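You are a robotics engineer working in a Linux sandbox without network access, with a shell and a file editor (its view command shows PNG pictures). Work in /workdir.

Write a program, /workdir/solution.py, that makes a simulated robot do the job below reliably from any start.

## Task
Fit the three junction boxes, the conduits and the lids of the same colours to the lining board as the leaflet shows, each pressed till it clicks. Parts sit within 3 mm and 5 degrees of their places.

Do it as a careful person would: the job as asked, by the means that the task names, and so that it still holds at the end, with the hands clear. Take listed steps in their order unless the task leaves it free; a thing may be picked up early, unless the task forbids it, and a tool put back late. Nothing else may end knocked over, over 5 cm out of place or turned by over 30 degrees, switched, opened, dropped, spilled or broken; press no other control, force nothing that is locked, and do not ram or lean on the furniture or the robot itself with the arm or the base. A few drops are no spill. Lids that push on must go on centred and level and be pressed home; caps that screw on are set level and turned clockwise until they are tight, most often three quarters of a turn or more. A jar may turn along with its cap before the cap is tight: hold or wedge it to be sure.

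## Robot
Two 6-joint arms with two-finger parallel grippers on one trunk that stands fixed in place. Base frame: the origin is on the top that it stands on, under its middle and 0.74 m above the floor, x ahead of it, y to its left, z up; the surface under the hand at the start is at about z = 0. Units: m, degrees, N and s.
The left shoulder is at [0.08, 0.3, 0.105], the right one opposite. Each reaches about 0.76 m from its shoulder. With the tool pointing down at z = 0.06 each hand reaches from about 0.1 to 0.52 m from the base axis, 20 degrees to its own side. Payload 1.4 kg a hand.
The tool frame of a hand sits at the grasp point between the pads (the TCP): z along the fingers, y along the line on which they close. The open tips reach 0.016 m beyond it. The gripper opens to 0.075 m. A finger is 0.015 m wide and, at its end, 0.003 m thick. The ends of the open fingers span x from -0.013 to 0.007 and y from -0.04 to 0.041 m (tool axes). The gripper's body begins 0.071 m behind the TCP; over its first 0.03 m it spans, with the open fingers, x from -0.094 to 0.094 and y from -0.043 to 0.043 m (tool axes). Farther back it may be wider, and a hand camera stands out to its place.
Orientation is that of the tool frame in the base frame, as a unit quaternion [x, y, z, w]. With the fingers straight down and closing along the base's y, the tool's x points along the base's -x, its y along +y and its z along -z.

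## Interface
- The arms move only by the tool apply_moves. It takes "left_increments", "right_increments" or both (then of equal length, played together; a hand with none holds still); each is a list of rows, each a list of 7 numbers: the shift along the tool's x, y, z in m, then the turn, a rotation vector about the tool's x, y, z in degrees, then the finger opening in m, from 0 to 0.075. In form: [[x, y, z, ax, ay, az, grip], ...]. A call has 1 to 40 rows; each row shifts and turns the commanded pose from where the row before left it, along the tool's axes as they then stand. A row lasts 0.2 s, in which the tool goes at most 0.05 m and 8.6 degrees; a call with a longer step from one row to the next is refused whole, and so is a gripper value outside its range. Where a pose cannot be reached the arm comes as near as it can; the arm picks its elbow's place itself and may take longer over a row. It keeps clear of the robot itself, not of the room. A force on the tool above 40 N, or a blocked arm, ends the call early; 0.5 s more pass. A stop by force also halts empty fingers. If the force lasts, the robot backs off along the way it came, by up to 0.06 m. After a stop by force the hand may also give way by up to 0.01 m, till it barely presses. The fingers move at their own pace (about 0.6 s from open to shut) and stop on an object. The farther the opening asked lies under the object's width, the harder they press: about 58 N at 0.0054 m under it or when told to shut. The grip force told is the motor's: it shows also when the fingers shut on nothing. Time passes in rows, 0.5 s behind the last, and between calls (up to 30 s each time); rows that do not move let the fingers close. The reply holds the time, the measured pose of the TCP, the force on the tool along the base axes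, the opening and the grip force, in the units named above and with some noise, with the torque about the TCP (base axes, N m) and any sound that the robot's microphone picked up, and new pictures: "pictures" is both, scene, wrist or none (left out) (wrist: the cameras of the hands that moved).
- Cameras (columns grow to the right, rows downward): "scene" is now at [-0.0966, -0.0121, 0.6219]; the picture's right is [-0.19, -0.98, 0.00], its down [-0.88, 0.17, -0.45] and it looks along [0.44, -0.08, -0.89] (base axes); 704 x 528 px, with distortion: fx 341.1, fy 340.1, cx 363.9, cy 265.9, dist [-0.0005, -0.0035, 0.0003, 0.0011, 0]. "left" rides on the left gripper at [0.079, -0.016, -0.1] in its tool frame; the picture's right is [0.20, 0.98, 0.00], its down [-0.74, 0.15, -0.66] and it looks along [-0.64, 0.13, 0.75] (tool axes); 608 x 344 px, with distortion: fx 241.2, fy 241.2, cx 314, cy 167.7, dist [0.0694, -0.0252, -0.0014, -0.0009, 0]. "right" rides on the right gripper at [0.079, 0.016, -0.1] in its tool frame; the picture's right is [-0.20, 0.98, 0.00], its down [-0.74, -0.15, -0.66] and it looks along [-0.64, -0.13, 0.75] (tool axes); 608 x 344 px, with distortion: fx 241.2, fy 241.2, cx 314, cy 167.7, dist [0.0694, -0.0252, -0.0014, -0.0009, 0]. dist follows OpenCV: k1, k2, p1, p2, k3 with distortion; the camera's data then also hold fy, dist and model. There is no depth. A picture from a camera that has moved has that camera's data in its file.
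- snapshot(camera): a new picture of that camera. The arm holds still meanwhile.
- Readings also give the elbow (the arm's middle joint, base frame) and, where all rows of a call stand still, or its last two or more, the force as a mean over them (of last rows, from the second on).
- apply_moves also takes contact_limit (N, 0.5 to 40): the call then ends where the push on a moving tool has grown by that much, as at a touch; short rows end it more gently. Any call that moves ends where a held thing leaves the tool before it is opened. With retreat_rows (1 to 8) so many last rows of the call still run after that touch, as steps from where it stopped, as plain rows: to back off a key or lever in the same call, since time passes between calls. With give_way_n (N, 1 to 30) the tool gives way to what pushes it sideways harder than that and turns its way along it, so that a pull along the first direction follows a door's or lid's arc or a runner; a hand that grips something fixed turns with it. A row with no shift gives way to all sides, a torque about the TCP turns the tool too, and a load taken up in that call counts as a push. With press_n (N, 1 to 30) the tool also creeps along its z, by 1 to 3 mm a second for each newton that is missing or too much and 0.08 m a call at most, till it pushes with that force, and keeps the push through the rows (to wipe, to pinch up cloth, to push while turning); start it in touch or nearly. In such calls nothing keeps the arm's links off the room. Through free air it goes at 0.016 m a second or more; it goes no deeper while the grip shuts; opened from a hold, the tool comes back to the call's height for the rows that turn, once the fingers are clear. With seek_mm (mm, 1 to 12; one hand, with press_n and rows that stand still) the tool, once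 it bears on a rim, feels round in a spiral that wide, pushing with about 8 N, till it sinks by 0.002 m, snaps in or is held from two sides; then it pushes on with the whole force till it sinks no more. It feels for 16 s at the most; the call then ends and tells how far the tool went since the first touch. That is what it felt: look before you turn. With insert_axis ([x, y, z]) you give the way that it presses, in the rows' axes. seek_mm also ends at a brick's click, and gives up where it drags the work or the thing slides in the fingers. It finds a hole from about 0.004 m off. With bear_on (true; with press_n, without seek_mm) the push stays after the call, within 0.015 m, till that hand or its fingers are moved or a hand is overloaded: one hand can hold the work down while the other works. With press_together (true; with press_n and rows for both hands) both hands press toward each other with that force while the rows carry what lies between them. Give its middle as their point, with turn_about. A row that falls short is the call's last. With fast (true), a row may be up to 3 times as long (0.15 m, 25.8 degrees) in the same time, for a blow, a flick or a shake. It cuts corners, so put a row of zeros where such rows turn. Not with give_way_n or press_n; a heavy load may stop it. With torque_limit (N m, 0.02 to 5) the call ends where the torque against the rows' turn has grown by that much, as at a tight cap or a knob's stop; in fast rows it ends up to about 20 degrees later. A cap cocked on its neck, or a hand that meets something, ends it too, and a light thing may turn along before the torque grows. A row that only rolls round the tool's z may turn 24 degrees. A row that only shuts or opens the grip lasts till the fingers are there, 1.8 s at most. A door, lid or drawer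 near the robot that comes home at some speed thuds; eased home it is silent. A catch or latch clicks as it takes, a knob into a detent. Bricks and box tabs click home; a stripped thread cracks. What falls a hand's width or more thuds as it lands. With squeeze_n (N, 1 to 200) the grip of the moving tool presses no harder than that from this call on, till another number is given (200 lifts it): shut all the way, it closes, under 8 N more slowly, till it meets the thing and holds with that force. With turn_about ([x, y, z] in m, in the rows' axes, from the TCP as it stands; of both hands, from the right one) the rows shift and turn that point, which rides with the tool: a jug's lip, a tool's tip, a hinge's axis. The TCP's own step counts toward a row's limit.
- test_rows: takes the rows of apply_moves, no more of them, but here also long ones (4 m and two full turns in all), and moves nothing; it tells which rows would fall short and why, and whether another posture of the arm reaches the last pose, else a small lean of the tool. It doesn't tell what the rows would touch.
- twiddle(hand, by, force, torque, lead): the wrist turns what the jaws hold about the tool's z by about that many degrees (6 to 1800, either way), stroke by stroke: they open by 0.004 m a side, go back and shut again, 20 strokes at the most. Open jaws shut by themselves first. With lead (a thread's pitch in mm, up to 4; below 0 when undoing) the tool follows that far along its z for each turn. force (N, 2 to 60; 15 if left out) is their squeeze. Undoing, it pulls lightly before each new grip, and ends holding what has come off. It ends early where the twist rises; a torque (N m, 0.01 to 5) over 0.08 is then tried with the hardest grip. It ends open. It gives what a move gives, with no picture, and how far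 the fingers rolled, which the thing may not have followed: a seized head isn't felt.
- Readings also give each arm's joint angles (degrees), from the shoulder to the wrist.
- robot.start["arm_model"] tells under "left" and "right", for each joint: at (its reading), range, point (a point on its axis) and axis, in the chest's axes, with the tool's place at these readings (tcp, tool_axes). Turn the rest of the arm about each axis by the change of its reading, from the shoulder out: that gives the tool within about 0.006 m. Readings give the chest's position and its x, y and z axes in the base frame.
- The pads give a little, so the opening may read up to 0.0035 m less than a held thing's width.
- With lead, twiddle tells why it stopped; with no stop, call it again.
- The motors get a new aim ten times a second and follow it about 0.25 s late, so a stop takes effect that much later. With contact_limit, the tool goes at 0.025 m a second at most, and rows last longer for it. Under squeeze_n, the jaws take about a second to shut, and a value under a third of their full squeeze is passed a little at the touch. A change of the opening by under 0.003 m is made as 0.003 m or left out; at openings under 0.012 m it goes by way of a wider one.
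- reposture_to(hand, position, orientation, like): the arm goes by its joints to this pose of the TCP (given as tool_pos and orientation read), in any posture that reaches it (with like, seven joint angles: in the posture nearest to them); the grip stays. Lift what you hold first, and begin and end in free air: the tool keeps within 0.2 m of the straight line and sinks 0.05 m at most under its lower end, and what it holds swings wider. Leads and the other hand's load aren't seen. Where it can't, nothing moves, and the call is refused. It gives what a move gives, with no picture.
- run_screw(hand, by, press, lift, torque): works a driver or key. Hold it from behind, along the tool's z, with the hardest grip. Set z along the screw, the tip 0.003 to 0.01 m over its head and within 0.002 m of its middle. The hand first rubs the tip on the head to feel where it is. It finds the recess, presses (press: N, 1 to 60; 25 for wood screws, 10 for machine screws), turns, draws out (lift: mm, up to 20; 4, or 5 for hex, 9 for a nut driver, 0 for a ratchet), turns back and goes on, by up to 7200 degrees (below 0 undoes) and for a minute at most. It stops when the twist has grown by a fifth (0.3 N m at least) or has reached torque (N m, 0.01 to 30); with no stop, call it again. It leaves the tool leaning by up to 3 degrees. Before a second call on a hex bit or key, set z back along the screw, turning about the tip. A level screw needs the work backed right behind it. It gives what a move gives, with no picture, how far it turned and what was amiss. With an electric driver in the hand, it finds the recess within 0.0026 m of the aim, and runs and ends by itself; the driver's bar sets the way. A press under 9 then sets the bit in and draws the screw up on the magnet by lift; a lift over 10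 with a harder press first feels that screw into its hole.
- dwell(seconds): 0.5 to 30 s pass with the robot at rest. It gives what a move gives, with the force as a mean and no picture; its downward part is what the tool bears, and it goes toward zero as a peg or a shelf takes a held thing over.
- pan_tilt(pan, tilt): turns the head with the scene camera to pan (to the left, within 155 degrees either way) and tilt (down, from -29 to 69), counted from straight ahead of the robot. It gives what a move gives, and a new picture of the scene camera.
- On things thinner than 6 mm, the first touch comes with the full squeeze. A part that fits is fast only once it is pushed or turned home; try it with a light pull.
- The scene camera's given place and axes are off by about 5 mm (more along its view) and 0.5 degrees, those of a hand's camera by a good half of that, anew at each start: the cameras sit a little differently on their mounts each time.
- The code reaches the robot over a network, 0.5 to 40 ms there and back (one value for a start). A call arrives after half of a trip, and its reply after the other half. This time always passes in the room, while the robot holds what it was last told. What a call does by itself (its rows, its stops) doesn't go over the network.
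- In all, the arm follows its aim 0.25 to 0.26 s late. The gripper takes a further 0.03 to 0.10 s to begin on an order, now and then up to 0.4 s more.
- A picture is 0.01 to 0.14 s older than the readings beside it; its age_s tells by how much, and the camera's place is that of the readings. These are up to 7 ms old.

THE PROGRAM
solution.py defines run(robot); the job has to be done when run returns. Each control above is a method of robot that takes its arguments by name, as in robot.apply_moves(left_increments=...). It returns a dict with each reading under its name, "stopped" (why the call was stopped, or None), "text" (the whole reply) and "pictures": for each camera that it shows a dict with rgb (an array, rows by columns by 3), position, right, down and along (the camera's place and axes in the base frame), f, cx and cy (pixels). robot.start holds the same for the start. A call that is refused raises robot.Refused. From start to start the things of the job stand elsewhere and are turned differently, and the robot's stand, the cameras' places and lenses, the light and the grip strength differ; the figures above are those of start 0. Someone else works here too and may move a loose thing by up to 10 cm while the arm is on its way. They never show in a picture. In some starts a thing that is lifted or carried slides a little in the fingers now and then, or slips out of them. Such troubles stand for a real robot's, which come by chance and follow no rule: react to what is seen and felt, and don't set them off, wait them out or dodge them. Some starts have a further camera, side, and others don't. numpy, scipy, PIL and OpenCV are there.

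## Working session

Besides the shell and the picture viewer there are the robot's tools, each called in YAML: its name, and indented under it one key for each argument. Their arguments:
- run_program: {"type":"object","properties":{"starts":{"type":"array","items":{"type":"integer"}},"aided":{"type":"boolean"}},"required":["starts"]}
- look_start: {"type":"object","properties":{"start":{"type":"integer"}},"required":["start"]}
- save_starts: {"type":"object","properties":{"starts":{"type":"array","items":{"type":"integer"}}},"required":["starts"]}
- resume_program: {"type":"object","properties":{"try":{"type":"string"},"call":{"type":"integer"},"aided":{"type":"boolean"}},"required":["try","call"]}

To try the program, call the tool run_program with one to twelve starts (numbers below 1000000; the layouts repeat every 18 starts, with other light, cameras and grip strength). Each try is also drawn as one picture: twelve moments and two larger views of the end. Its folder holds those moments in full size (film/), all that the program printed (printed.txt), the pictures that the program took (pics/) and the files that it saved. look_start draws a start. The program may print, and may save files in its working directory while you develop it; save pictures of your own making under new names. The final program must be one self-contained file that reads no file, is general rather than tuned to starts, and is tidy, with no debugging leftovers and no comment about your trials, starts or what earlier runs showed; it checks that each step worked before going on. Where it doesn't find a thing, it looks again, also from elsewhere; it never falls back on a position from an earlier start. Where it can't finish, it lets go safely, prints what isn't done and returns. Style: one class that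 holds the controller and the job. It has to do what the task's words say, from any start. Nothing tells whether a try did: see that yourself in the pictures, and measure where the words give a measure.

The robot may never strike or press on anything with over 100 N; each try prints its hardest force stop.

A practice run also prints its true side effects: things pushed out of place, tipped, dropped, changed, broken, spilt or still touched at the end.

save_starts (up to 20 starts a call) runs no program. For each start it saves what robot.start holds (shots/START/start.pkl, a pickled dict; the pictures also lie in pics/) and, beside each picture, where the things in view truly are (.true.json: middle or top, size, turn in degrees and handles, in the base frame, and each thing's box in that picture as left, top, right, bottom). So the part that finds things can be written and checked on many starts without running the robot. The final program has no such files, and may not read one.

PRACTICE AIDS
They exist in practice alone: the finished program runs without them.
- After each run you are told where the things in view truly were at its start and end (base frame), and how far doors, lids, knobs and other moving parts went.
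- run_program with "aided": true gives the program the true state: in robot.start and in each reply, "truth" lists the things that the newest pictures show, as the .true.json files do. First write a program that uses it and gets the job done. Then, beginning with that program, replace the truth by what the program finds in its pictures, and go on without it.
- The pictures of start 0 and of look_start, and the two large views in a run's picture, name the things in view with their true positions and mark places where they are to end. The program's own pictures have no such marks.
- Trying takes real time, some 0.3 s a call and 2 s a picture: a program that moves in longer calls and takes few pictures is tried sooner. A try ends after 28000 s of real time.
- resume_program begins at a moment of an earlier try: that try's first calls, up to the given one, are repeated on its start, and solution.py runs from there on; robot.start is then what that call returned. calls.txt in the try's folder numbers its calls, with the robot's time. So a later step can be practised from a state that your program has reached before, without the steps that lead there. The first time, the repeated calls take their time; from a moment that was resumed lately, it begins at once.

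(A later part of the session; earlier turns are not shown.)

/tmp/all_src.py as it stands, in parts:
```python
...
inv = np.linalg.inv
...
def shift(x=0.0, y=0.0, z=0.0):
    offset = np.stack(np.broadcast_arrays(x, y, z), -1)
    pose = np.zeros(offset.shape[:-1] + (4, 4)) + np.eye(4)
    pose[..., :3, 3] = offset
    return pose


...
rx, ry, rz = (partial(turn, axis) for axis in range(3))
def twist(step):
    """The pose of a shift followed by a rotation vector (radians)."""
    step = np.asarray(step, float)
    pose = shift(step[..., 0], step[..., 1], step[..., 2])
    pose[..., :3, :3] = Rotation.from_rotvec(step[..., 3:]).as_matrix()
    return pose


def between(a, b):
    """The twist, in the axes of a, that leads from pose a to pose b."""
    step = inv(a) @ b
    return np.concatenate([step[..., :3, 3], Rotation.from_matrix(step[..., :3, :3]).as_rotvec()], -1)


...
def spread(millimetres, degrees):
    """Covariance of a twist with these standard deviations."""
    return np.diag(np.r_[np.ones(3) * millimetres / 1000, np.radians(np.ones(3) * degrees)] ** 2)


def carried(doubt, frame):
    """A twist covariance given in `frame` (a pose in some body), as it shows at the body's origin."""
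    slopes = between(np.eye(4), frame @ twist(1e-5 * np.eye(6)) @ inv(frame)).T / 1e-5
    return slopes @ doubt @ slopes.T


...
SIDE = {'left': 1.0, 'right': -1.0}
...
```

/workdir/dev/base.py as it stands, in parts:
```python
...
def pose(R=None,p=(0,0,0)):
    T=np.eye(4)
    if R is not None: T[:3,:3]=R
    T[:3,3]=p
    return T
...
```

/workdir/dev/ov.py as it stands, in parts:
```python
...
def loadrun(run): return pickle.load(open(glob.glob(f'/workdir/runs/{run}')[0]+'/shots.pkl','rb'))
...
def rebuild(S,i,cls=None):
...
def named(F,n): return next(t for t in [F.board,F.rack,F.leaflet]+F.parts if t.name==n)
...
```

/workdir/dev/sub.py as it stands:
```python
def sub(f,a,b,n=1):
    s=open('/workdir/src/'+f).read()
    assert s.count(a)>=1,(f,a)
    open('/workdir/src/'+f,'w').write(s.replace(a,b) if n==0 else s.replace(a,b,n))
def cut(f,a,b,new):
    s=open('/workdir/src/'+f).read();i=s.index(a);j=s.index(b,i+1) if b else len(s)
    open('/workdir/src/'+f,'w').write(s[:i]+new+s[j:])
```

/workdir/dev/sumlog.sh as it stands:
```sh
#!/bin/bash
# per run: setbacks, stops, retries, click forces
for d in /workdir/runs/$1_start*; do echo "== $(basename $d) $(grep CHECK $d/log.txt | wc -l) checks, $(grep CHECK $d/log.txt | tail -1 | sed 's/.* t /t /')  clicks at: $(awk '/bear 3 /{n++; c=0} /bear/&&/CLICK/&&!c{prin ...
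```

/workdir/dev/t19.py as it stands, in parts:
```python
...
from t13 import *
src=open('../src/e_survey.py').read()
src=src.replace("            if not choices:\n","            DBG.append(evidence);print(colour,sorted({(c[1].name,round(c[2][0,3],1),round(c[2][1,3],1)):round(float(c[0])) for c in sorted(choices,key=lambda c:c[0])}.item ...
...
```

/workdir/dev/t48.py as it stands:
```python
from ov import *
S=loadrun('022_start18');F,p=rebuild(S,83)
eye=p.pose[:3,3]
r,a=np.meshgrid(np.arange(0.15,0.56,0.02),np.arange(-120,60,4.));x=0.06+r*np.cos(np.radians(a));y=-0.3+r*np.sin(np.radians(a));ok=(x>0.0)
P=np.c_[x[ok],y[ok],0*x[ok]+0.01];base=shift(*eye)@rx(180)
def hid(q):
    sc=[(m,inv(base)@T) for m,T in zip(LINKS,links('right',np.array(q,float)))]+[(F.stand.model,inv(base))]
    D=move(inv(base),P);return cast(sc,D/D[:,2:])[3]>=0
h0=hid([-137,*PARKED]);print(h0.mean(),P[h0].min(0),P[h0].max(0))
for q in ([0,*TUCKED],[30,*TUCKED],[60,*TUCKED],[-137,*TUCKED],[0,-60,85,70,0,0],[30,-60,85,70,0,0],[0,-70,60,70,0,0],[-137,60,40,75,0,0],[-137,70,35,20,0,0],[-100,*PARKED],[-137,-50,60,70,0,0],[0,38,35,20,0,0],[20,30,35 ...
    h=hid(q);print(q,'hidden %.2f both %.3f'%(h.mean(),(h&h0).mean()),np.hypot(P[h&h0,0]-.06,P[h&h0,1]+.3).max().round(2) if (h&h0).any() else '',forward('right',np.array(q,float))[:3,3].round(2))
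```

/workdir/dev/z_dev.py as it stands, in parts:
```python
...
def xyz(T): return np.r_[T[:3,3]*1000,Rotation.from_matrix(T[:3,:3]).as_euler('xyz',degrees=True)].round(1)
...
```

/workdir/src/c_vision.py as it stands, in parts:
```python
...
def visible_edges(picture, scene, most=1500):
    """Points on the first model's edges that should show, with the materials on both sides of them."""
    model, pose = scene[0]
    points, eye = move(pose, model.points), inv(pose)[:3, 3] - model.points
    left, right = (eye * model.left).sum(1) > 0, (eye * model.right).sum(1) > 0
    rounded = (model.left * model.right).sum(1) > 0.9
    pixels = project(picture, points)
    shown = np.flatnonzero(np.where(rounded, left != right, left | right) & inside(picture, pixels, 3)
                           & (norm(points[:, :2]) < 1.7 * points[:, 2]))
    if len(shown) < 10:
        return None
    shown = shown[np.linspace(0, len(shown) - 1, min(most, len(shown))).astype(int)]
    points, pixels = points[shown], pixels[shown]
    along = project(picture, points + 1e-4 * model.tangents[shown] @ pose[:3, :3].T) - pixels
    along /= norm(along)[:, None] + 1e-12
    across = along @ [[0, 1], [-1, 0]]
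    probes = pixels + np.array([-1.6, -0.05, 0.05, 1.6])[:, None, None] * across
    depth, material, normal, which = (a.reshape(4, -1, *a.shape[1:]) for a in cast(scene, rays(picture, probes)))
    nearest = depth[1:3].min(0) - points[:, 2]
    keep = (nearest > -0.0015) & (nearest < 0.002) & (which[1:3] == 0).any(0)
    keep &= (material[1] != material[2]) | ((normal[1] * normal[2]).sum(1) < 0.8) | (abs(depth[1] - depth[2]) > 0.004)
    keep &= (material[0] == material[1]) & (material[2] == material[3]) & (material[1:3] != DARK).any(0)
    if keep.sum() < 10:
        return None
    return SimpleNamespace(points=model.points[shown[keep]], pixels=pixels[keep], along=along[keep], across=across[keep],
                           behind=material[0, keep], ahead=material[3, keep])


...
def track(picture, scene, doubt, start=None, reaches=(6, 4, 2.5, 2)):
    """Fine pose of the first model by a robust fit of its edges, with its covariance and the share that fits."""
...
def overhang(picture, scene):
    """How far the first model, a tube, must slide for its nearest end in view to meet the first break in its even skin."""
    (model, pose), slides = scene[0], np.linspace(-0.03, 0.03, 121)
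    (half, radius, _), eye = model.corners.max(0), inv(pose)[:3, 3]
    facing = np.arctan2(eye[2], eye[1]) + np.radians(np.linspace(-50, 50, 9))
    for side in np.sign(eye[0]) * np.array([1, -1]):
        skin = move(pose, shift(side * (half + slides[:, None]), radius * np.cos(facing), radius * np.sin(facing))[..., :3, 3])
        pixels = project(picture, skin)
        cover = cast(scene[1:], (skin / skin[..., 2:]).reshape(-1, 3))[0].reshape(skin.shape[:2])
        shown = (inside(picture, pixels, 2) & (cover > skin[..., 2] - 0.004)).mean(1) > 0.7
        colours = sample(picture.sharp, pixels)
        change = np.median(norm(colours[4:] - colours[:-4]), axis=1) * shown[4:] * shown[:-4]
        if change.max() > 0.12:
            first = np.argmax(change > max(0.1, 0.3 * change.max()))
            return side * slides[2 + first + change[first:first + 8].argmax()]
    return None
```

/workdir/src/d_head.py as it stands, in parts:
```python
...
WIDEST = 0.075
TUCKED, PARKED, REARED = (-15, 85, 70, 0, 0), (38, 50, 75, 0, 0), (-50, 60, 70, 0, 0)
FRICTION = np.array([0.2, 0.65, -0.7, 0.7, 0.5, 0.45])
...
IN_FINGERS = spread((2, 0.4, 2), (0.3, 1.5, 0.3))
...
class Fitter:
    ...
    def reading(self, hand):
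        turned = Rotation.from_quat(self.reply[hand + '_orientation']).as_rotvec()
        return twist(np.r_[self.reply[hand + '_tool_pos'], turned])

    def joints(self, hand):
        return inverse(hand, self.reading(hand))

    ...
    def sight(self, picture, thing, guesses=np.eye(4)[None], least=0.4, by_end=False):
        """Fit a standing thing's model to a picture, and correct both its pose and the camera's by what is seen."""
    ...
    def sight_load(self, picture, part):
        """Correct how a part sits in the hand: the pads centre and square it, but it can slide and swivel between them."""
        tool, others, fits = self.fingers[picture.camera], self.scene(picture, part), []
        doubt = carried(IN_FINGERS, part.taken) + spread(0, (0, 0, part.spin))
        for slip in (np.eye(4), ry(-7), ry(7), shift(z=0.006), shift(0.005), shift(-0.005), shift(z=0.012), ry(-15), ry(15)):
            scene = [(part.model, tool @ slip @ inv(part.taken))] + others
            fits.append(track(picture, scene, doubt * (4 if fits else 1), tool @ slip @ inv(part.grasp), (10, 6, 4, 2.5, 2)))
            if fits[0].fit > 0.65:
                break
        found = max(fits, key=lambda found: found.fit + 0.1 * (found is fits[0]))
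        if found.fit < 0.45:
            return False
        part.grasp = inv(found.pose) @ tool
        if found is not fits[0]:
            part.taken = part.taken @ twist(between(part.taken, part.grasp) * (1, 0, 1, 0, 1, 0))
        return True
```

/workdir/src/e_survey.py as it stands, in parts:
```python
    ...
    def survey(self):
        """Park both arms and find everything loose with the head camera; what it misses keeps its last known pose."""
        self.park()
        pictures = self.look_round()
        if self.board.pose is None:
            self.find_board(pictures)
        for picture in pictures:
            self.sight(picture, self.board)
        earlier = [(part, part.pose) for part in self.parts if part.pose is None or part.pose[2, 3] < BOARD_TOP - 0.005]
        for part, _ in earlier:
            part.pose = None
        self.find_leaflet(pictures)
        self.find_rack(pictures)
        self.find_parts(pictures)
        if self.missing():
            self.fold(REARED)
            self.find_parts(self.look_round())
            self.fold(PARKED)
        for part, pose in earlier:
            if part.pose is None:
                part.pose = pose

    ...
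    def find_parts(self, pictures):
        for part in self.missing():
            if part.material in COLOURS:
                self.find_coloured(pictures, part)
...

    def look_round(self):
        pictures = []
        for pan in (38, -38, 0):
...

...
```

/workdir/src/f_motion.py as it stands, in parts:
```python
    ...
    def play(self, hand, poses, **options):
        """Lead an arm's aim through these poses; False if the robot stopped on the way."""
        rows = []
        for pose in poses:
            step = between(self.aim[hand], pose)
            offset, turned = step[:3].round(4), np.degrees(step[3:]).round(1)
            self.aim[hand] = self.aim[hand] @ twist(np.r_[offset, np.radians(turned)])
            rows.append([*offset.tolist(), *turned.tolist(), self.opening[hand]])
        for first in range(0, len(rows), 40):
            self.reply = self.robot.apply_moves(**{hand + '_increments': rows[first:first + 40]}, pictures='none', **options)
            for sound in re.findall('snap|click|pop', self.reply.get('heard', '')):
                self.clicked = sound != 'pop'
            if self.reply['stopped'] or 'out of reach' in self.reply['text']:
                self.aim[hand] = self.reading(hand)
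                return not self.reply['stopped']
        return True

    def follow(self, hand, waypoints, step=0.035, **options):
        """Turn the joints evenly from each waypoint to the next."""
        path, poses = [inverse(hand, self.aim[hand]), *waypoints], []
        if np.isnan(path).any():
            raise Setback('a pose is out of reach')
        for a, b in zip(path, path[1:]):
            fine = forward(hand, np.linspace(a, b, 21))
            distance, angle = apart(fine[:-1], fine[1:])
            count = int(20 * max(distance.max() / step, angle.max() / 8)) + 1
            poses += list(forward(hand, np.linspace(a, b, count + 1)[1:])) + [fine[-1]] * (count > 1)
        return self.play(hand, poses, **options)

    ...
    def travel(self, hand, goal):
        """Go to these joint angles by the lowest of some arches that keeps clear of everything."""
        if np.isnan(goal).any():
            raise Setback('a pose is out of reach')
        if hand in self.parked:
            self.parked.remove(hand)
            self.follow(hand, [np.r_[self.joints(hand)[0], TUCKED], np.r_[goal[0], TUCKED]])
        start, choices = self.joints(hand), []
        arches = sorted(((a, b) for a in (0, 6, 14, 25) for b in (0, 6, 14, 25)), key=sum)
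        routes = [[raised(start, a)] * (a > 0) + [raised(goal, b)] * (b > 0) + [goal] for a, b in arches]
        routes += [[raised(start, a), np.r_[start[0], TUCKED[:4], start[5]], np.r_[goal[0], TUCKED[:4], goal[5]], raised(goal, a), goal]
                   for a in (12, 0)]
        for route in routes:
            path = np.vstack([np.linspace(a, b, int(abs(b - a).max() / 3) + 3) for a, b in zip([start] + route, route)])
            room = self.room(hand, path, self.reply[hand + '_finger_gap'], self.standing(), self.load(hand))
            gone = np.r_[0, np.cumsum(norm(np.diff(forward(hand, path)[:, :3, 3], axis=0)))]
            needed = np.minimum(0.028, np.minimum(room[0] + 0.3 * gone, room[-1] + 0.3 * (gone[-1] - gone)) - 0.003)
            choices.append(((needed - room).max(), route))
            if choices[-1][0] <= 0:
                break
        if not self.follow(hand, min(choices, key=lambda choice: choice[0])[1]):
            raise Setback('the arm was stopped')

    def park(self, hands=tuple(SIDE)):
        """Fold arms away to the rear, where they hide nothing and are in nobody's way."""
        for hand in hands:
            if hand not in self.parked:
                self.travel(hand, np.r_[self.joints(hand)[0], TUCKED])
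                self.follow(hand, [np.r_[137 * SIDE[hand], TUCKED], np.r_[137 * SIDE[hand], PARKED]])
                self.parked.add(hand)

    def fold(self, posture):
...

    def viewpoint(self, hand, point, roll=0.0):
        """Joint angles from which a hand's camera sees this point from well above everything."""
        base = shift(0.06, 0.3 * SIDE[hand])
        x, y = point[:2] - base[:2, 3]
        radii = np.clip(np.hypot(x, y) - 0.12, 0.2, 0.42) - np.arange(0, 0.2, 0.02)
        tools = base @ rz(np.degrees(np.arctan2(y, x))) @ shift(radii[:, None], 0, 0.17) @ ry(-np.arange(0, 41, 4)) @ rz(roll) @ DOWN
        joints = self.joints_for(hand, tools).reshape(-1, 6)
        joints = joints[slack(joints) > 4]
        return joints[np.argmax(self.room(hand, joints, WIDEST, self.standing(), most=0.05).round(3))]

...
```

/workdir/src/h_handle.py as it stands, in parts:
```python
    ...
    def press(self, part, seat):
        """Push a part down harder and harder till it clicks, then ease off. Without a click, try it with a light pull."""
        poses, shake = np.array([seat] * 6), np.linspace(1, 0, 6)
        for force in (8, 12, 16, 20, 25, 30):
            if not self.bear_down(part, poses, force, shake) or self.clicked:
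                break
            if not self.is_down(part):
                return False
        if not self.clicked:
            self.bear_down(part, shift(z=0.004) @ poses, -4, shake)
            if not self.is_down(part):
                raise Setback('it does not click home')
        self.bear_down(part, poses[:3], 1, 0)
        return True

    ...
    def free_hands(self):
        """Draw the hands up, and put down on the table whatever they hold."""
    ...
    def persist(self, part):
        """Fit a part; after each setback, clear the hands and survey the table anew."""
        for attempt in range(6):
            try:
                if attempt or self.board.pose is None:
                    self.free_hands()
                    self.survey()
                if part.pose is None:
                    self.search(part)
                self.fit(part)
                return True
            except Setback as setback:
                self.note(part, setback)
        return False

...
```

```bash
cd /workdir/runs; sed 's/  */ /g' 024_start18/log.txt | cut -c1-150 | head -32; ../dev/sumlog.sh 024 6;  grep -v "settle\|sight board" 024_start31/log.txt | sed 's/  */ /g' | cut -c1-190 | awk '/CHECK orange box/{p=1} /CHECK blue box/{p=0} p' | grep -v "sight .* lid\|sight rack" | cut -c1-150 | head -24
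```

```text
 #1 fingers 0.08 0.075 0.1
 #2 apply_moves {} {'left hand out of reach, approached as far as the arm can': 'row 5 (row 5: joint 4 at its end (1 is at the shoulder); short by 0.0
 #2 glide True err [-0.6 -0.1 -5.3] 0.23 F [-5.1, -0.7, -2.5]
 #3 fingers 0.08 0.075 0.1
 #4 glide True err [-0. 1. -0.5] 0.34 F [-3.1, 3.7, -2.4]
 pic2 #17 sight board True fit 0.81 500 moved [-7.4 0.4 0. 0. -0. 0.1] cam [ 0.1 0.4 6. -0.4 0.1 -0.1]
 pic0 #17 sight board True fit 0.83 507 moved [-0. -0. -0. 0. 0. 0.] cam [-0.2 -2.7 9.1 -0.4 0.4 -0.3]
 pic1 #17 sight board True fit 0.45 511 moved [ 0. -0. 0. 0. -0. -0.] cam [ 0. 2.2 8. -0.2 0.2 -0.8]
 pic2 #17 sight board True fit 0.67 502 moved [ 0. -0. 0. -0. -0. 0.] cam [-0.2 1.3 2.1 0.1 0.1 -0.7]
 pic0 #17 sight rack True fit 0.62 782 moved [-1.4 2.6 0. -0. -0. 0.6] cam [ 0.1 4.1 -1. 0. -0.1 -0.5]
 pic1 #17 sight orange box True fit 0.41 0.47 0.46 0.50 228 moved [ 0.4 0. -0. -0. 0. -90.1] cam [-0.1 -0.7 0.1 -0.1 -0. -0. ]
 pic1 #17 sight blue box True fit 0.78 0.77 0.63 0.62 309 moved [-0.4 0.6 -0. -0. -0. 0.5] cam [ 0. 0.1 -0.1 0. -0. -0. ]
 pic1 #17 sight green box True fit 0.71 0.82 0.79 0.68 378 moved [ 0. -0.8 0. 0. -0. 89.8] cam [ 0. -0.1 0. -0. -0. 0. ]
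 pic1 #17 sight orange lid True fit 0.95 128 moved [ 1.5 -1. 0. -0. 0. -0.8] cam [-0. -0.1 0.1 -0. 0. 0. ]
 pic1 #17 sight blue lid True fit 0.88 127 moved [ 0.5 -1.3 0. 0. 0. 1.8] cam [ 0. -0. -0. -0. -0. -0.]
 #29 apply_moves {} {'left hand out of reach, approached as far as the arm can': 'row 3 (row 3: joint 1 at its end (1 is at the shoulder); short by 0.
 #30 apply_moves {} {'right hand out of reach, approached as far as the arm can': 'row 4 (row 4: joint 1 at its end (1 is at the shoulder); short by 0
 plan orange box right final cost 0.8 q [-10. 43. 67. 47. -4. -10.] -> [ 64. 21. 93. 55. -21. -62.] 0.1s
 #31 apply_moves {} {'right hand out of reach, approached as far as the arm can': 'row 2 (row 2: joint 1, 4 at its end (1 is at the shoulder); short b
 #32 apply_moves {} {'right hand out of reach, approached as far as the arm can': 'row 1 (row 1: joint 1, 4 at its end (1 is at the shoulder); short b
 pic6 fingers fit 0.75 126 [ 0.2 1.2 0.8 0.1 0. -0.1]
 pic6 #33 sight board False fit 0.00 0 moved [0. 0. 0. 0. 0. 0.] cam [ 0. 0. -0. -0. 0. -0.]
 #34 apply_moves {} {'right hand out of reach, approached as far as the arm can': 'row 1 (row 1: joint 1, 4 at its end (1 is at the shoulder); short b
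 pic7 #35 sight board False fit 0.00 0 moved [0. 0. 0. 0. 0. 0.] cam [-0. -0. 0. -0. 0. -0.]
 #36 apply_moves {} {'right hand out of reach, approached as far as the arm can': 'row 1 (row 1: joint 1, 4 at its end (1 is at the shoulder); short b
 pic8 #37 sight board False fit 0.00 0 moved [0. 0. 0. 0. 0. 0.] cam [0. 0. 0. 0. 0. 0.]
 #38 apply_moves {} {'right hand out of reach, approached as far as the arm can': 'row 1 (row 1: joint 1, 4 at its end (1 is at the shoulder); short b
 pic9 #39 sight board False fit 0.00 0 moved [0. 0. 0. 0. 0. 0.] cam [0. 0. 0. 0. 0. 0.]
 #40 apply_moves {} {'right hand out of reach, approached as far as the arm can': 'row 1 (row 1: joint 1, 4 at its end (1 is at the shoulder); short b
 pic10 #41 sight board False fit 0.00 0 moved [0. 0. 0. 0. 0. 0.] cam [-0. -0. 0. 0. 0. 0.]
 #42 apply_moves {} {'right hand out of reach, approached as far as the arm can': 'row 1 (row 1: joint 1, 4 at its end (1 is at the shoulder); short b
 pic11 #43 sight board False fit 0.00 0 moved [0. 0. 0. 0. 0. 0.] cam [ 0. 0. -0. -0. 0. 0.]
== 024_start18 0 checks,   clicks at: 
33:SETBACK #43 orange box the hand's camera does not find the board
61:SETBACK #81 orange box the hand's camera does not find the board
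89:SETBACK #119 orange box the hand's camera does not find the board
117:SETBACK #157 orange box the hand's camera does not find the board
147:SETBACK #195 orange box the hand's camera does not find the board
176:SETBACK #233 orange box the hand's camera does not find the board
== 024_start24 9 checks, t 653.5 real 1004  clicks at: 20 8 20 8 8 8 (2 tries) 12 12 16 
== 024_start27 9 checks, t 876.6 real 1372  clicks at: 20 16 25 3 8 (7 tries) 8 8 12 12 
23:SETBACK #26 orange box it is not where it was seen
189:SETBACK #180 medium conduit it does not go in
243:SETBACK #237 medium conduit it does not go in
== 024_start31 9 checks, t 737.8 real 1136  clicks at: 20 25 (2 tries) 20 8 8 8 12 12 12 
79:SETBACK #94 blue box it does not click home
 CHECK orange box t 124.2 real 211
 plan blue box right final cost 2.0 q [-10. 44. 65. 59. -30. -68.] -> [ 58. -5. 125. 41. -26. -54.] 0.1s
 pic14 fingers fit 0.79 117 [ 2.2 -1.5 -5.4 0.2 -0. -0. ]
 vantage [ -4. -4. -16. 22. 10. -38.]
 pic17 #71 sight blue box True fit 0.92 0.80 0.64 0.76 490 moved [ 5. -4.8 -0. 0. -0. 3. ] cam [ 1.4 -0.3 -6.4 0.3 -0.1 0. ]
 plan blue box right final cost 1.3 q [-16. 46. 59. 63. -17. -61.] -> [ 52. 1. 117. 48. -14. -51.] 0.1s
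 pic18 #73 sight blue box True fit 0.89 0.67 0.52 0.72 378 moved [ 0.2 0.1 -0. -0. -0. 0.4] cam [-0.3 1. -0.5 0.2 0. 0. ]
 #77 glide True err [-2. -0.3 -3.9] 0.68 F [-1.1, 1.3, -0.7]
 #78 reach True err [ 0.7 -0.7 -2.7] F [5.0, -0.1, 0.3]
 #79 fingers 0 0.0553 49.7
 #80 glide True err [-0.2 0.8 2.4] 0.28 F [-0.6, 0.7, 0.3]
 pic19 load True fit 0.58 0.62 0.54 0.62 0.62 0.39 0.48 0.54 0.35 323 in tool [ 1.5 -0. 1.6 0. 1. 0. ]
 pic20 load True fit 0.53 0.61 0.55 0.61 0.62 0.55 0.25 0.52 0.38 327 in tool [ 1.5 -0. 1.7 -0. 0.8 0.1]
 #86 glide True err [-0.5 0.7 1. ] 0.22 F [-1.5, 1.1, 0.8]
 #87 bear 3 True [-1.6 -1.2 6.1 -0.4 0.5 0.2] F [0.5, 3.2, 0.1]
 #88 bear 8 True [-2. -0.9 1.3 -0.1 0.4 0.3] F [0.1, 0.8, 7.8]
 #89 bear 12 True [-2.3 -1. 0.8 -0.2 0.5 0.4] F [1.8, 3.0, 13.6]
 #90 bear 16 True [-2.9 -0.7 0.4 -0.2 0.7 0.4] F [1.5, 2.9, 15.9]
 #91 bear 20 True [-3.8 -0.6 -0.5 -0.1 1. 0.4] F [0.0, 1.0, 19.0]
 #92 bear 25 True [-5.7 -1.9 -2.5 -0.4 1.3 0.6] F [1.3, 1.4, 21.0]
 #93 bear 30 True [-7. -3. -4.9 -0.9 1.9 0.4] F [1.9, 0.8, 24.3]
 #94 bear -4 True [-0.5 0.1 6.5 0.2 0. 0.3] F [-0.9, 0.0, -1.0]
SETBACK #94 blue box it does not click home
 #95 glide True err [-1.2 -1.8 0.1] 0.25 F [0.1, 0.1, -2.8]
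```

```bash
cd /workdir/runs && grep -v "settle\|sight board" 024_start27/log.txt | sed 's/  */ /g' | cut -c1-190 | awk '/CHECK short/{p=1} /CHECK medium/{p=0} p' | grep -v "sight .* lid\|sight rack\|glide" | cut -c1-130
```

```text
 CHECK short conduit t 332.1 real 546
 plan medium conduit left final cost 0.3 q [ -1. 20. 105. 38. -1. 3.] -> [-56. -0. 116. 44. -3. -33.] 2.8s
 vantage [-0. -4. -6. 30. -1. 0.]
 pic34 #147 sight medium conduit True fit 0.78 193 moved [30.6 1.5 0.2 -0. 0. -2.8] cam [-0.5 -0.4 0.6 0.1 0. -0. ]
 plan medium conduit left final cost 0.9 q [ -0. 19. 107. 29. -2. 0.] -> [-53. -6. 123. 37. -9. -35.] 2.7s
 pic35 #149 sight medium conduit True fit 0.89 144 moved [-0. 0.2 0.1 0. -0.2 -0.1] cam [-0.1 -0.6 0.3 0.1 0. -0. ]
 #151 reach True err [-2.1 0.1 -1.2] F [0.4, -1.3, 1.7]
 #152 fingers 0 0.0184 52.1
 pic36 load True fit 0.69 55 in tool [ 0.3 0.1 0.7 0. -0.4 0. ]
 pic37 load True fit 0.96 56 in tool [ 0.7 0.2 1.5 0. -0.8 0.1]
 #161 bear 3 True [-3.5 1.6 16.6 -0.4 1.3 -0.3] F [0.4, 2.0, 0.6]
 #162 bear 8 True [-2.8 1. 6.6 0.2 0.9 0.1] F [-0.3, -0.6, 11.9]
 pic38 load True fit 0.50 0.98 0.46 0.80 0.65 0.63 0.59 0.57 0.35 84 in tool [ 0.5 0.1 2.2 0. -6.9 0.2]
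 pic39 load True fit 0.91 81 in tool [0.1 0.2 0.1 0. 0.3 0.1]
 #168 bear 3 True [-1.8 2.6 16.2 -0.1 1.2 0.2] F [0.5, 2.7, 0.3]
 #169 bear 8 True [-2.4 1.1 6.2 -0. 1. 0.3] F [-0.5, 0.5, 10.1]
 pic40 load True fit 0.63 0.94 0.54 0.91 0.93 0.92 0.89 0.53 0.32 89 in tool [ 0.1 0.2 1.2 0. -5.7 0.3]
 pic41 load True fit 0.89 92 in tool [-0.1 0.3 -0.2 -0. 0.2 0.1]
 pic42 load True fit 0.92 90 in tool [-0. 0.3 -0.3 -0. 0.2 0.1]
 #178 bear 3 True [-1.9 2. 14.6 -0. 1.1 0.3] F [-1.5, 3.0, -0.2]
 #179 bear 8 True [-2.2 0.4 6.2 0.1 0.8 0.5] F [1.1, -1.5, 11.6]
SETBACK #180 medium conduit it does not go in
 pic43 load True fit 0.63 0.87 0.47 0.47 0.84 0.84 0.46 0.37 0.41 92 in tool [-0.1 -0. -0.9 0. -4.9 0.3]
 #188 fingers 0.0282 0.0286 0.1
 plan medium conduit left final cost 0.3 q [ -1. 19. 106. 38. -1. 4.] -> [-56. -0. 116. 43. -3. -33.] 2.8s
 vantage [-0. -4. -6. 30. -1. 0.]
 pic47 #203 sight medium conduit True fit 0.82 194 moved [27.3 1.3 0.1 -0. 0. -2.6] cam [-0.4 -0.4 0.6 0.1 0. -0. ]
 plan medium conduit left final cost 0.7 q [ -1. 18. 108. 28. -2. 1.] -> [-53. -6. 123. 36. -9. -35.] 2.9s
 pic48 #205 sight medium conduit True fit 0.94 141 moved [ 0. 1. 0.1 -0. -0.2 0.1] cam [-0.2 -0.6 0.2 0.1 0. -0. ]
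 #209 reach True err [0.9 0.9 0.7] F [0.0, -0.1, 2.5]
 #210 fingers 0 0.0184 52.1
 pic49 load True fit 0.70 50 in tool [ 0.2 0.2 0.5 0. -0.1 0.1]
 pic50 load True fit 0.77 56 in tool [ 0.4 0.2 0.8 0. -0.2 0. ]
 #219 bear 3 True [-5.9 1.6 16.4 -0.2 1.5 -0.2] F [-0.2, 2.0, 0.1]
 #220 bear 8 True [-5. 0.6 7.9 0.2 1.3 0.1] F [-0.2, -0.3, 10.9]
 pic51 load True fit 0.50 0.96 0.46 0.91 0.67 0.69 0.87 0.55 0.38 77 in tool [ 0.5 0.2 2. 0.1 -6. 0.3]
 pic52 load True fit 0.90 81 in tool [0.1 0.2 0.2 0. 0.4 0.1]
 #226 bear 3 True [-1.6 2.6 16.3 -0.2 0.8 -0. ] F [-0.5, 2.1, -0.8]
 #227 bear 8 True [-1.7 1.3 6.8 0.1 0.5 0.4] F [0.1, 0.6, 9.2]
 pic53 load True fit 0.42 0.94 0.52 0.86 0.87 0.88 0.71 0.55 0.34 87 in tool [ 0.1 0.3 1.3 0. -5.9 0.3]
 pic54 load True fit 0.91 88 in tool [-0. 0.3 -0.1 -0. 0.4 0.2]
 pic55 load True fit 0.97 89 in tool [-0.1 0.3 -0.2 -0. 0.2 0.1]
 #235 bear 3 True [-0.8 1.7 16.8 -0. 0.7 0.2] F [0.0, -0.5, 1.8]
 #236 bear 8 True [0. 1.2 6.2 0. 0.7 0.4] F [-1.0, -1.0, 10.5]
SETBACK #237 medium conduit it does not go in
 pic56 load True fit 0.63 0.74 0.41 0.54 0.75 0.81 0.42 0.39 0.43 95 in tool [-4.8 0.1 1.1 -0. -1.8 -0.1]
 #245 fingers 0.0314 0.0313 0.1
 plan medium conduit left final cost 0.3 q [ -1. 20. 104. 38. -1. 3.] -> [-56. -0. 116. 43. -3. -33.] 2.8s
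 vantage [-0. -4. -6. 30. -1. 0.]
 pic60 #260 sight medium conduit True fit 0.82 186 moved [23.4 -1.2 0.1 -0. 0. -2.5] cam [-0. -0.1 0.3 0. 0. -0. ]
 plan medium conduit left final cost 0.7 q [ -1. 18. 108. 28. -2. 1.] -> [-53. -6. 123. 36. -9. -35.] 2.8s
 pic61 #262 sight medium conduit True fit 0.99 140 moved [-0. 1. 0.1 -0. -0.1 0.3] cam [-0.1 -0.5 0.3 0. -0. -0. ]
 #266 reach True err [1.4 0.4 0.8] F [3.9, -0.6, 1.0]
 #267 fingers 0 0.0184 52.6
 pic62 load True fit 0.67 48 in tool [0.3 0.2 0.5 0. 0.2 0.1]
 pic63 load True fit 0.81 54 in tool [ 0.3 0.2 0.7 0. -0.5 0.1]
 #274 bear 3 True [ 4.4 1.5 8.6 0.2 -0.9 0.1] F [0.9, 2.3, -1.4]
 #275 apply_moves {} {'heard': 'snap'}
 #275 bear 8 True CLICK [ 4.3 1. -0.6 0.3 -1.1 0.1] F [-0.3, 0.3, 8.6]
 #276 bear 1 True CLICK [ 4.6 -0.3 0.3 0.1 -1. 0.3] F [-1.2, 0.2, 1.6]
 #277 fingers 0.038 0.0384 0.0
 pic64 #279 sight medium conduit True fit 0.86 122 moved [-0.1 -0. -0. 0. 0. -0. ] cam [-0. 0. 0. 0. 0. -0.]
```

```bash
cd /workdir/runs && grep -v "settle\|sight board" 024_start31/log.txt | sed 's/  */ /g' | cut -c1-190 | awk '/CHECK orange box/{p=1} /CHECK blue box/{p=0} p' | grep -v "sight .* lid\|sight rack" | cut -c1-150 | tail -n +25; cd ../dev; python3 - <<'E'
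from ov import *
def tr(S,i,name):
    T=S[i]['truth'];T=T['things'] if isinstance(T,dict) else T
    return [(np.round(np.array(x['centre'])*1000),x.get('yaw')) for x in T if x['name']==name]
S=loadrun('024_start27')
for i in (34,35,36,37,38,39,47,48,49,50,51,60,61,62,63,64):
    F,p=rebuild(S,i);t=named(F,'medium conduit');T=[T for n,T,ok in S[i]['notes'] if n==t.name][0]
    F2,_=rebuild(S,i+1);t2=named(F2,'medium conduit')
    print(i,tr(S,i,'medium conduit'),'seen',xyz(p.pose@T),'after',xyz(t2.pose) if not t.holder else '','board',xyz(F.board.pose)[[0,1,5]])
E
python3 ov.py 024_start27 '[34,35,37,47,60,63]' 3 1
```

```text
 pic21 load True fit 0.62 0.65 0.61 0.64 0.65 0.63 0.30 0.57 0.35 334 in tool [ 1.6 0.1 1.6 -0. 0.5 0.2]
 #101 glide True err [ 0.6 -0.5 4.6] 0.63 F [2.5, 0.6, 5.3]
 #102 fingers 0.074 0.0741 0.1
 #103 glide True err [ 0.1 -0.7 -3. ] 0.35 F [-2.7, 0.2, -2.4]
 pic24 #114 sight blue box True fit 0.79 0.69 0.60 0.71 434 moved [-0.7 -2.2 0. 0. -0. -4.4] cam [ 0. -0.2 0. -0. -0. 0. ]
 pic23 #114 sight green box True fit 0.74 0.68 0.63 0.68 492 moved [-0.1 -0.3 -0. -0. -0. -3.2] cam [ 0. -0.4 0.1 -0. -0. 0. ]
 plan blue box right final cost 0.1 q [16. 38. 73. 58. 1. 29.] -> [ 49. 6. 112. 54. -8. -48.] 0.1s
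 vantage [ -2. -10. -6. 7. 6. 1.]
 pic25 #117 sight blue box True fit 0.95 0.68 0.48 0.73 344 moved [-1.8 -0.1 -0. 0. -0. -1.6] cam [ 0.3 0.5 0.2 0.1 -0. -0.1]
 plan blue box right final cost 0.1 q [15. 38. 74. 58. 1. 28.] -> [ 49. 6. 112. 53. -8. -48.] 0.1s
 pic26 #119 sight blue box True fit 0.91 0.69 0.54 0.74 406 moved [-0.4 -0.2 0. -0. 0. 0.3] cam [-0.3 -0.5 0.4 -0.1 0.1 0.1]
 #123 glide True err [1.2 0.7 2.3] 0.59 F [0.0, -0.6, 1.4]
 #123 reach True err [1.2 0.7 2.3] F [0.0, -0.6, 1.4]
 #124 fingers 0 0.0553 49.8
 #125 glide True err [ 0.8 -0.1 -0.8] 0.24 F [-0.1, 0.2, -2.7]
 pic27 load True fit 0.19 0.23 0.22 0.36 0.32 0.12 0.50 0.27 0.34 339 in tool [ 2.2 -0. 13.5 -0.1 -1.5 0.3]
 pic28 load True fit 0.56 0.66 0.47 0.66 0.67 0.48 0.74 0.81 0.25 371 in tool [ 3.1 0.2 1.5 0.1 -9.5 0.6]
 pic29 load True fit 0.74 380 in tool [0. 0.2 0.3 0. 0.5 0.1]
 pic30 load True fit 0.72 379 in tool [0. 0.3 0.3 0. 0.4 0.1]
 #137 glide True err [0.6 0.5 1.2] 0.33 F [1.0, 1.9, 1.8]
 #138 bear 3 True [ 0.6 -0.2 6.8 -0.2 -0.1 -0.1] F [0.6, 1.5, -0.2]
 #139 bear 8 True [ 0.9 -0.3 0.1 -0.4 -0.1 -0. ] F [1.1, 1.6, 6.8]
 #140 bear 12 True [ 0.8 -0.5 -0.5 -0.4 -0.3 -0. ] F [0.8, 0.6, 10.5]
 #141 bear 16 True [ 0.2 -0.5 -1.1 -0.4 -0.3 0.1] F [1.2, 1.2, 15.8]
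 #142 bear 20 True [-0.1 -0.4 -1.5 -0.5 -0.1 0.1] F [-1.4, -0.6, 17.3]
 #143 apply_moves {} {'heard': 'snap'}
 #143 bear 25 True CLICK [ 0.4 -0.6 -3. -0.5 -0.2 0.1] F [-0.8, 0.4, 21.7]
 #144 bear 1 True CLICK [ 0.1 0.3 -0.3 -0. -0.2 -0. ] F [0.1, 0.7, 0.5]
 #145 fingers 0.0735 0.074 0.0
 #146 glide True err [-0.6 -1. 1. ] 0.33 F [1.5, 0.9, -2.2]
 pic31 #147 sight blue box True fit 0.91 0.71 0.55 0.73 429 moved [ 0.1 -0.2 0.4 -0.2 0.3 -1.1] cam [-0. -0. 0. -0. 0. -0.]
34 [(array([479., 289.,  10.]), 178.0)] seen [470.5 287.3  11.2   0.   -0.1  -2.8] after [470.5 286.9  10.2  -0.    0.   -2.8] board [325.3  46.2  -0.4]
35 [(array([479., 289.,  10.]), 178.0)] seen [470.5 287.2  11.1   0.   -0.2  -2.9] after  board [325.3  46.2  -0.4]
36 [(array([254.,  42., 114.]), 90.0)] seen [252.6  48.9 114.4  10.1  -0.  -90.5] after  board [325.3  46.2  -0.4]
37 [(array([256.,  38.,  98.]), 90.0)] seen [254.8  45.9  99.4   9.9  -0.2 -90.3] after  board [325.3  46.2  -0.4]
38 [(array([254.,  39., 106.]), 89.0)] seen [253.9  45.5 105.6  10.1  -6.  -91.5] after  board [325.3  46.2  -0.4]
39 [(array([255.,  40., 100.]), 91.0)] seen [255.1  46.4  99.7   9.9   0.2 -90.1] after  board [325.3  46.2  -0.4]
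47 [(array([475., 287.,  10.]), 178.0)] seen [464.2 284.1  11.1   0.   -0.1  -2.6] after [464.2 283.7  10.1  -0.    0.   -2.6] board [325.3  46.2  -0.4]
48 [(array([475., 287.,  10.]), 178.0)] seen [464.4 285.   11.    0.   -0.2  -2.5] after  board [325.3  46.2  -0.4]
49 [(array([259.,  37., 117.]), 90.0)] seen [258.1  46.3 118.3  10.8   0.1 -89.9] after  board [325.3  46.2  -0.4]
50 [(array([255.,  37.,  99.]), 90.0)] seen [254.3  47.6 100.3   9.9   0.  -90.3] after  board [325.3  46.2  -0.4]
51 [(array([253.,  35., 103.]), 89.0)] seen [254.2  45.1 102.8  10.2  -5.8 -91.8] after  board [325.3  46.2  -0.4]
60 [(array([468., 289.,  10.]), 178.0)] seen [466.3 284.   10.5   0.   -0.   -2.5] after [466.3 284.2  10.1  -0.    0.   -2.5] board [325.3  46.2  -0.4]
61 [(array([468., 289.,  10.]), 178.0)] seen [466.3 285.4  10.9   0.   -0.1  -2.2] after  board [325.3  46.2  -0.4]
62 [(array([255.,  47., 117.]), 90.0)] seen [254.7  48.  118.1  10.6   0.3 -90. ] after  board [325.3  46.2  -0.4]
63 [(array([255.,  45.,  98.]), 90.0)] seen [254.8  46.3  99.4  10.1  -0.4 -90.4] after [255.3  46.7  63.5  10.   -0.  -90.4] board [325.3  46.2  -0.4]
64 [(array([255.,  50.,  64.]), 90.0)] seen [254.5  46.4  63.8  10.   -0.  -90.6] after [255.3  46.7  63.5  10.   -0.  -90.4] board [325.3  46.2  -0.4]
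```

View /workdir/view/a.png

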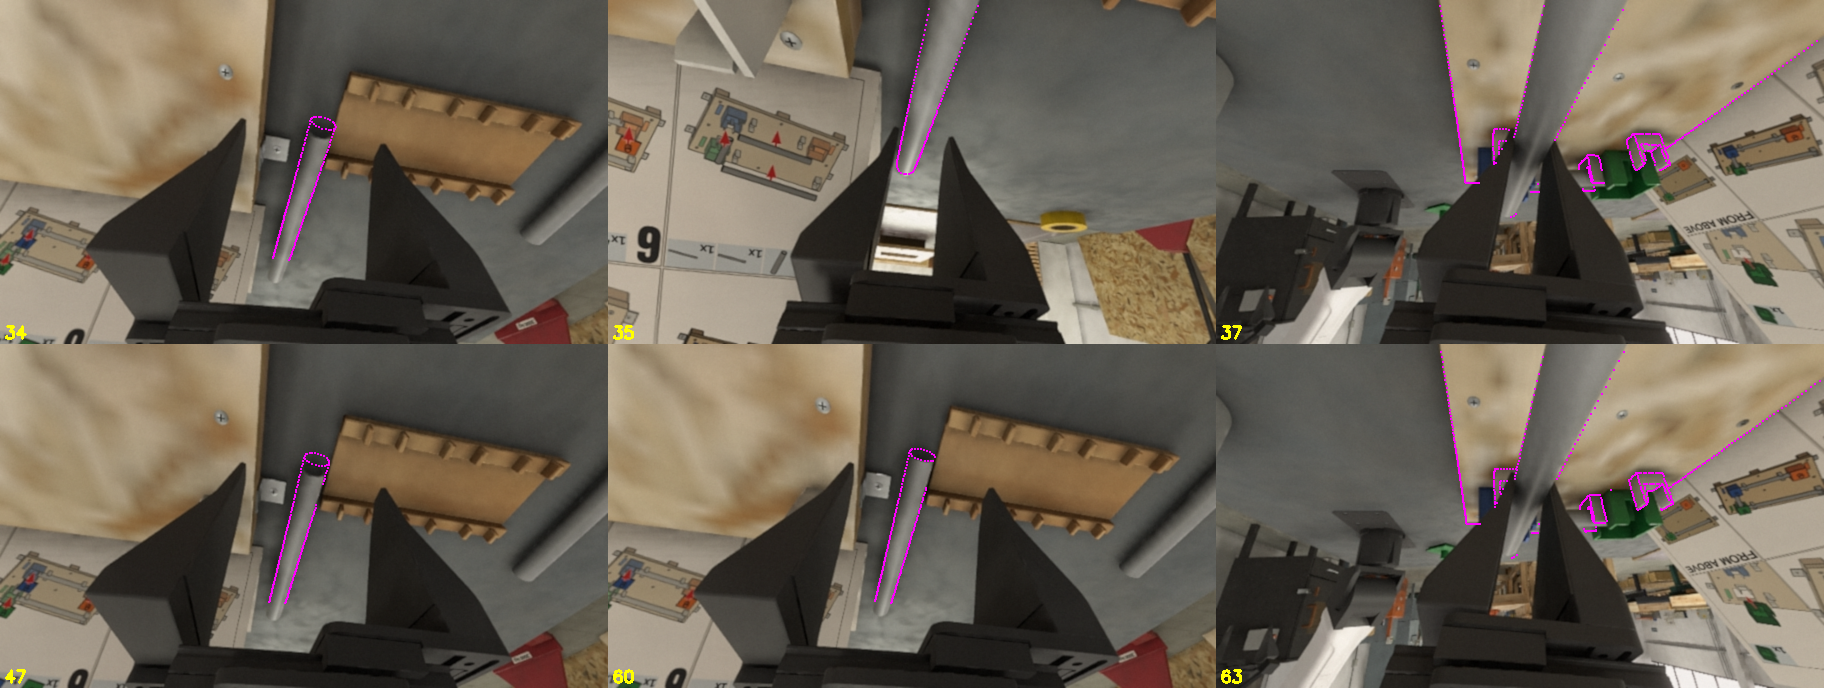

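```bash
cd /workdir/dev && export OMP_NUM_THREADS=1 && python3 - <<'E'
s=open('t48.py').read()
i=s.index('for q in (');j=s.index('):\n',i)
s=s[:i]+'for q in ([0,15,60,50,0,0],[0,20,50,40,0,0],[15,15,60,60,0,0],[30,15,60,60,0,0],[30,10,60,60,0,0],[45,5,65,60,0,0],[45,10,60,60,0,0],[60,10,60,60,0,0],[-137,-20,75,70,0,0],[-137,-25,70,50,0,0],[-110,-20,75,70,0,0],[-20,15,60,60,0,0],[-30,20,55,60,0,0]'+s[j:]
open('t48.py','w').write(s)
E
python3 t48.py
```

```text
0.14797136038186157 [ 0.0013 -0.8497  0.01  ] [ 0.1749 -0.3964  0.01  ]
[0, 15, 60, 50, 0, 0] hidden 0.25 both 0.020 0.17 [ 0.54 -0.3   0.31]
[0, 20, 50, 40, 0, 0] hidden 0.25 both 0.019 0.17 [ 0.59 -0.3   0.37]
[15, 15, 60, 60, 0, 0] hidden 0.27 both 0.019 0.17 [ 0.49 -0.18  0.28]
[30, 15, 60, 60, 0, 0] hidden 0.29 both 0.018 0.17 [ 0.45 -0.08  0.28]
[30, 10, 60, 60, 0, 0] hidden 0.29 both 0.018 0.17 [ 0.43 -0.08  0.32]
[45, 5, 65, 60, 0, 0] hidden 0.38 both 0.019 0.17 [ 0.35 -0.01  0.32]
[45, 10, 60, 60, 0, 0] hidden 0.35 both 0.018 0.17 [0.37 0.01 0.32]
[60, 10, 60, 60, 0, 0] hidden 0.48 both 0.019 0.17 [0.28 0.07 0.32]
[-137, -20, 75, 70, 0, 0] hidden 0.41 both 0.039 0.55 [-0.14 -0.48  0.37]
[-137, -25, 70, 50, 0, 0] hidden 0.39 both 0.020 0.17 [-0.14 -0.49  0.5 ]
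[-110, -20, 75, 70, 0, 0] hidden 0.42 both 0.029 0.55 [-0.03 -0.55  0.37]
[-20, 15, 60, 60, 0, 0] hidden 0.23 both 0.023 0.19 [ 0.48 -0.45  0.28]
[-30, 20, 55, 60, 0, 0] hidden 0.21 both 0.023 0.19 [ 0.47 -0.54  0.27]
```

```bash
cd /workdir/dev && python3 - <<'E'
from sub import *
sub('d_head.py','TUCKED, PARKED, REARED = (-15, 85, 70, 0, 0), (38, 50, 75, 0, 0), (-50, 60, 70, 0, 0)','TUCKED = (-15, 85, 70, 0, 0)\nPARKED, REARED = (136, 38, 50, 75, 0, 0), (126, -24, 70, 50, 0, 0)')
cut('f_motion.py','        rows = []','    def follow','''        rows, fell_short = [], False
        for pose in poses:
            step = between(self.aim[hand], pose)
            offset, turned = step[:3].round(4), np.degrees(step[3:]).round(1)
            self.aim[hand] = self.aim[hand] @ twist(np.r_[offset, np.radians(turned)])
            rows.append([*offset.tolist(), *turned.tolist(), self.opening[hand]])
        for first in range(0, len(rows), 40):
            self.reply = self.robot.apply_moves(**{hand + '_increments': rows[first:first + 40]}, pictures='none', **options)
            fell_short |= 'out of reach' in self.reply['text']
            for sound in re.findall('snap|click|pop', self.reply.get('heard', '')):
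                self.clicked = sound != 'pop'
            if self.reply['stopped']:
                break
        if fell_short or self.reply['stopped']:
            self.aim[hand] = self.reading(hand)
        return not self.reply['stopped']

''')
cut('f_motion.py','    def park(','    def viewpoint','''    def park(self, hands=tuple(SIDE), posture=PARKED):
        """Fold arms away to the rear, where they hide little and are in nobody's way."""
        for hand in hands:
            goal = np.r_[posture[0] * SIDE[hand], posture[1:]]
            if hand not in self.parked:
                self.travel(hand, np.r_[self.joints(hand)[0], TUCKED])
                self.follow(hand, [np.r_[goal[0], TUCKED]])
                self.parked.add(hand)
            if abs(self.joints(hand) - goal).max() > 15:
                self.follow(hand, [goal])

''')
sub('f_motion.py',"self.follow(hand, [np.r_[self.joints(hand)[0], TUCKED], np.r_[goal[0], TUCKED]])","self.follow(hand, [np.r_[REARED[0] * SIDE[hand], TUCKED], np.r_[goal[0], TUCKED]])")
sub('e_survey.py','''            self.fold(REARED)
            self.find_parts(self.look_round())
            self.fold(PARKED)
''','''            self.park(posture=REARED)
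            self.find_parts(self.look_round())
''')
sub('c_vision.py','''    (model, pose), slides = scene[0], np.linspace(-0.03, 0.03, 121)
    (half, radius, _), eye = model.corners.max(0), inv(pose)[:3, 3]
''','''    model, pose = scene[0]
    (half, radius, _), eye = model.corners.max(0), inv(pose)[:3, 3]
    slides = np.arange(-min(0.06, 0.8 * half), 0.04, 0.0005)
''')
cut('d_head.py','        tool, others, fits = self.fingers',None,'''        tool, others = self.fingers[picture.camera], self.scene(picture, part)
        slips = (np.eye(4), ry(-7), ry(7), shift(z=0.006), shift(0.005), shift(-0.005), shift(z=0.012), ry(-15), ry(15))
        taken, grasp = part.taken, part.grasp
        for _ in range(3):
            doubt, fits = carried(IN_FINGERS, taken) + spread(0, (0, 0, part.spin)), []
            for slip in slips:
                scene = [(part.model, tool @ slip @ inv(taken))] + others
                fits.append(track(picture, scene, doubt * (4 if fits else 1), tool @ slip @ inv(grasp), (10, 6, 4, 2.5, 2)))
                if fits[0].fit > 0.65:
                    break
            found = max(fits, key=lambda found: found.fit + 0.1 * (found is fits[0]))
            grasp = inv(found.pose) @ tool
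            if found is fits[0]:
                break
            taken = taken @ twist(between(taken, grasp) * (1, 0, 1, 0, 1, 0))
        if found.fit > 0.45:
            part.taken, part.grasp = taken, grasp
        return found.fit > 0.45

''')
sub('h_handle.py','(8, 12, 16, 20, 25, 30)','(8, 12, 16, 20, 25, 30, 35)')
sub('h_handle.py','''                if attempt or self.board.pose is None:
                    self.free_hands()
                    self.survey()
''','''                if attempt:
                    self.free_hands()
                if attempt or self.board.pose is None:
                    self.survey()
''')
E
export OMP_NUM_THREADS=1; cat > t49.py <<'E'
from ov import *
for run,i,n in (('024_start27',34,'medium conduit'),('024_start27',47,'medium conduit'),('022_start27',45,'medium conduit')):
    S=loadrun(run);F,p=rebuild(S,i);t=named(F,n);print(F.sight(p,t,t.guesses,by_end=True),xyz(t.pose))
for run,i,n in (('024_start31',27,'blue box'),('022_start31',18,'blue box'),('022_start31',19,'blue box'),('022_start31',32,'blue box')):
    S=loadrun(run);F,p=rebuild(S,i);t=named(F,n);g=t.taken;print(F.sight_load(p,t),xyz(inv(t.grasp)@g))
for d in sorted(glob.glob('/workdir/runs/02[24]_start*')):
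    run=os.path.basename(d);S=loadrun(run);out=[]
    for i,s in enumerate(S):
        for n,T,ok in s['notes']:
            if 'conduit' in n and s['camera']!='scene' and ok:
                F,p=rebuild(S,i);t=named(F,n)
                if t.holder or t.doubt[0,0]<1e-5: continue
                r=F.sight(p,t,t.guesses,by_end=True);tr=s['truth'];tr=tr['things'] if isinstance(tr,dict) else tr
                c=[x['centre'] for x in tr if x['name']==n];b=min([x['centre'] for x in tr if x['name']=='junction box' and x['centre'][2]>.05] or [None],key=lambda c:0)
                out.append('%d%s:%s'%(i,n[0],'%.0f'%((inv(t.pose)@np.r_[c[0],1])[0]*1000) if r and c else r))
    print(run,out)
E
python3 t49.py
```

```text
True [479.  286.4  10.2  -0.    0.   -2.8]
True [473.2 283.3  10.1  -0.    0.   -2.6]
True [478.  285.6  10.1   0.   -0.   -2.8]
True [  3.2   0.2  15.2   0.  -10.2   0.1]
True [ 1.1 -0.  -3.1 -0.  -7.7  0.2]
True [ 0.2 -0.1 -0.3 -0.  -0.   0.1]
True [  2.1  -0.1   1.1  -0.1 -18.3   0.2]
022_start18 ['46s:-13', '54m:6', '61l:4']
022_start21 ['31s:4', '37m:8', '42l:-9']
022_start22 ['31s:-4', '36m:-7', '44l:-5']
022_start24 []
022_start27 ['38s:1', '45m:1']
022_start31 ['48s:1', '53m:4', '58l:-5']
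024_start18 []
024_start24 ['32s:0', '37m:-2', '42l:2']
024_start27 ['29s:0', '34m:-0', '47m:2', '60m:2', '65l:-1']
024_start31 ['41s:2', '47m:5', '53l:-5']
```

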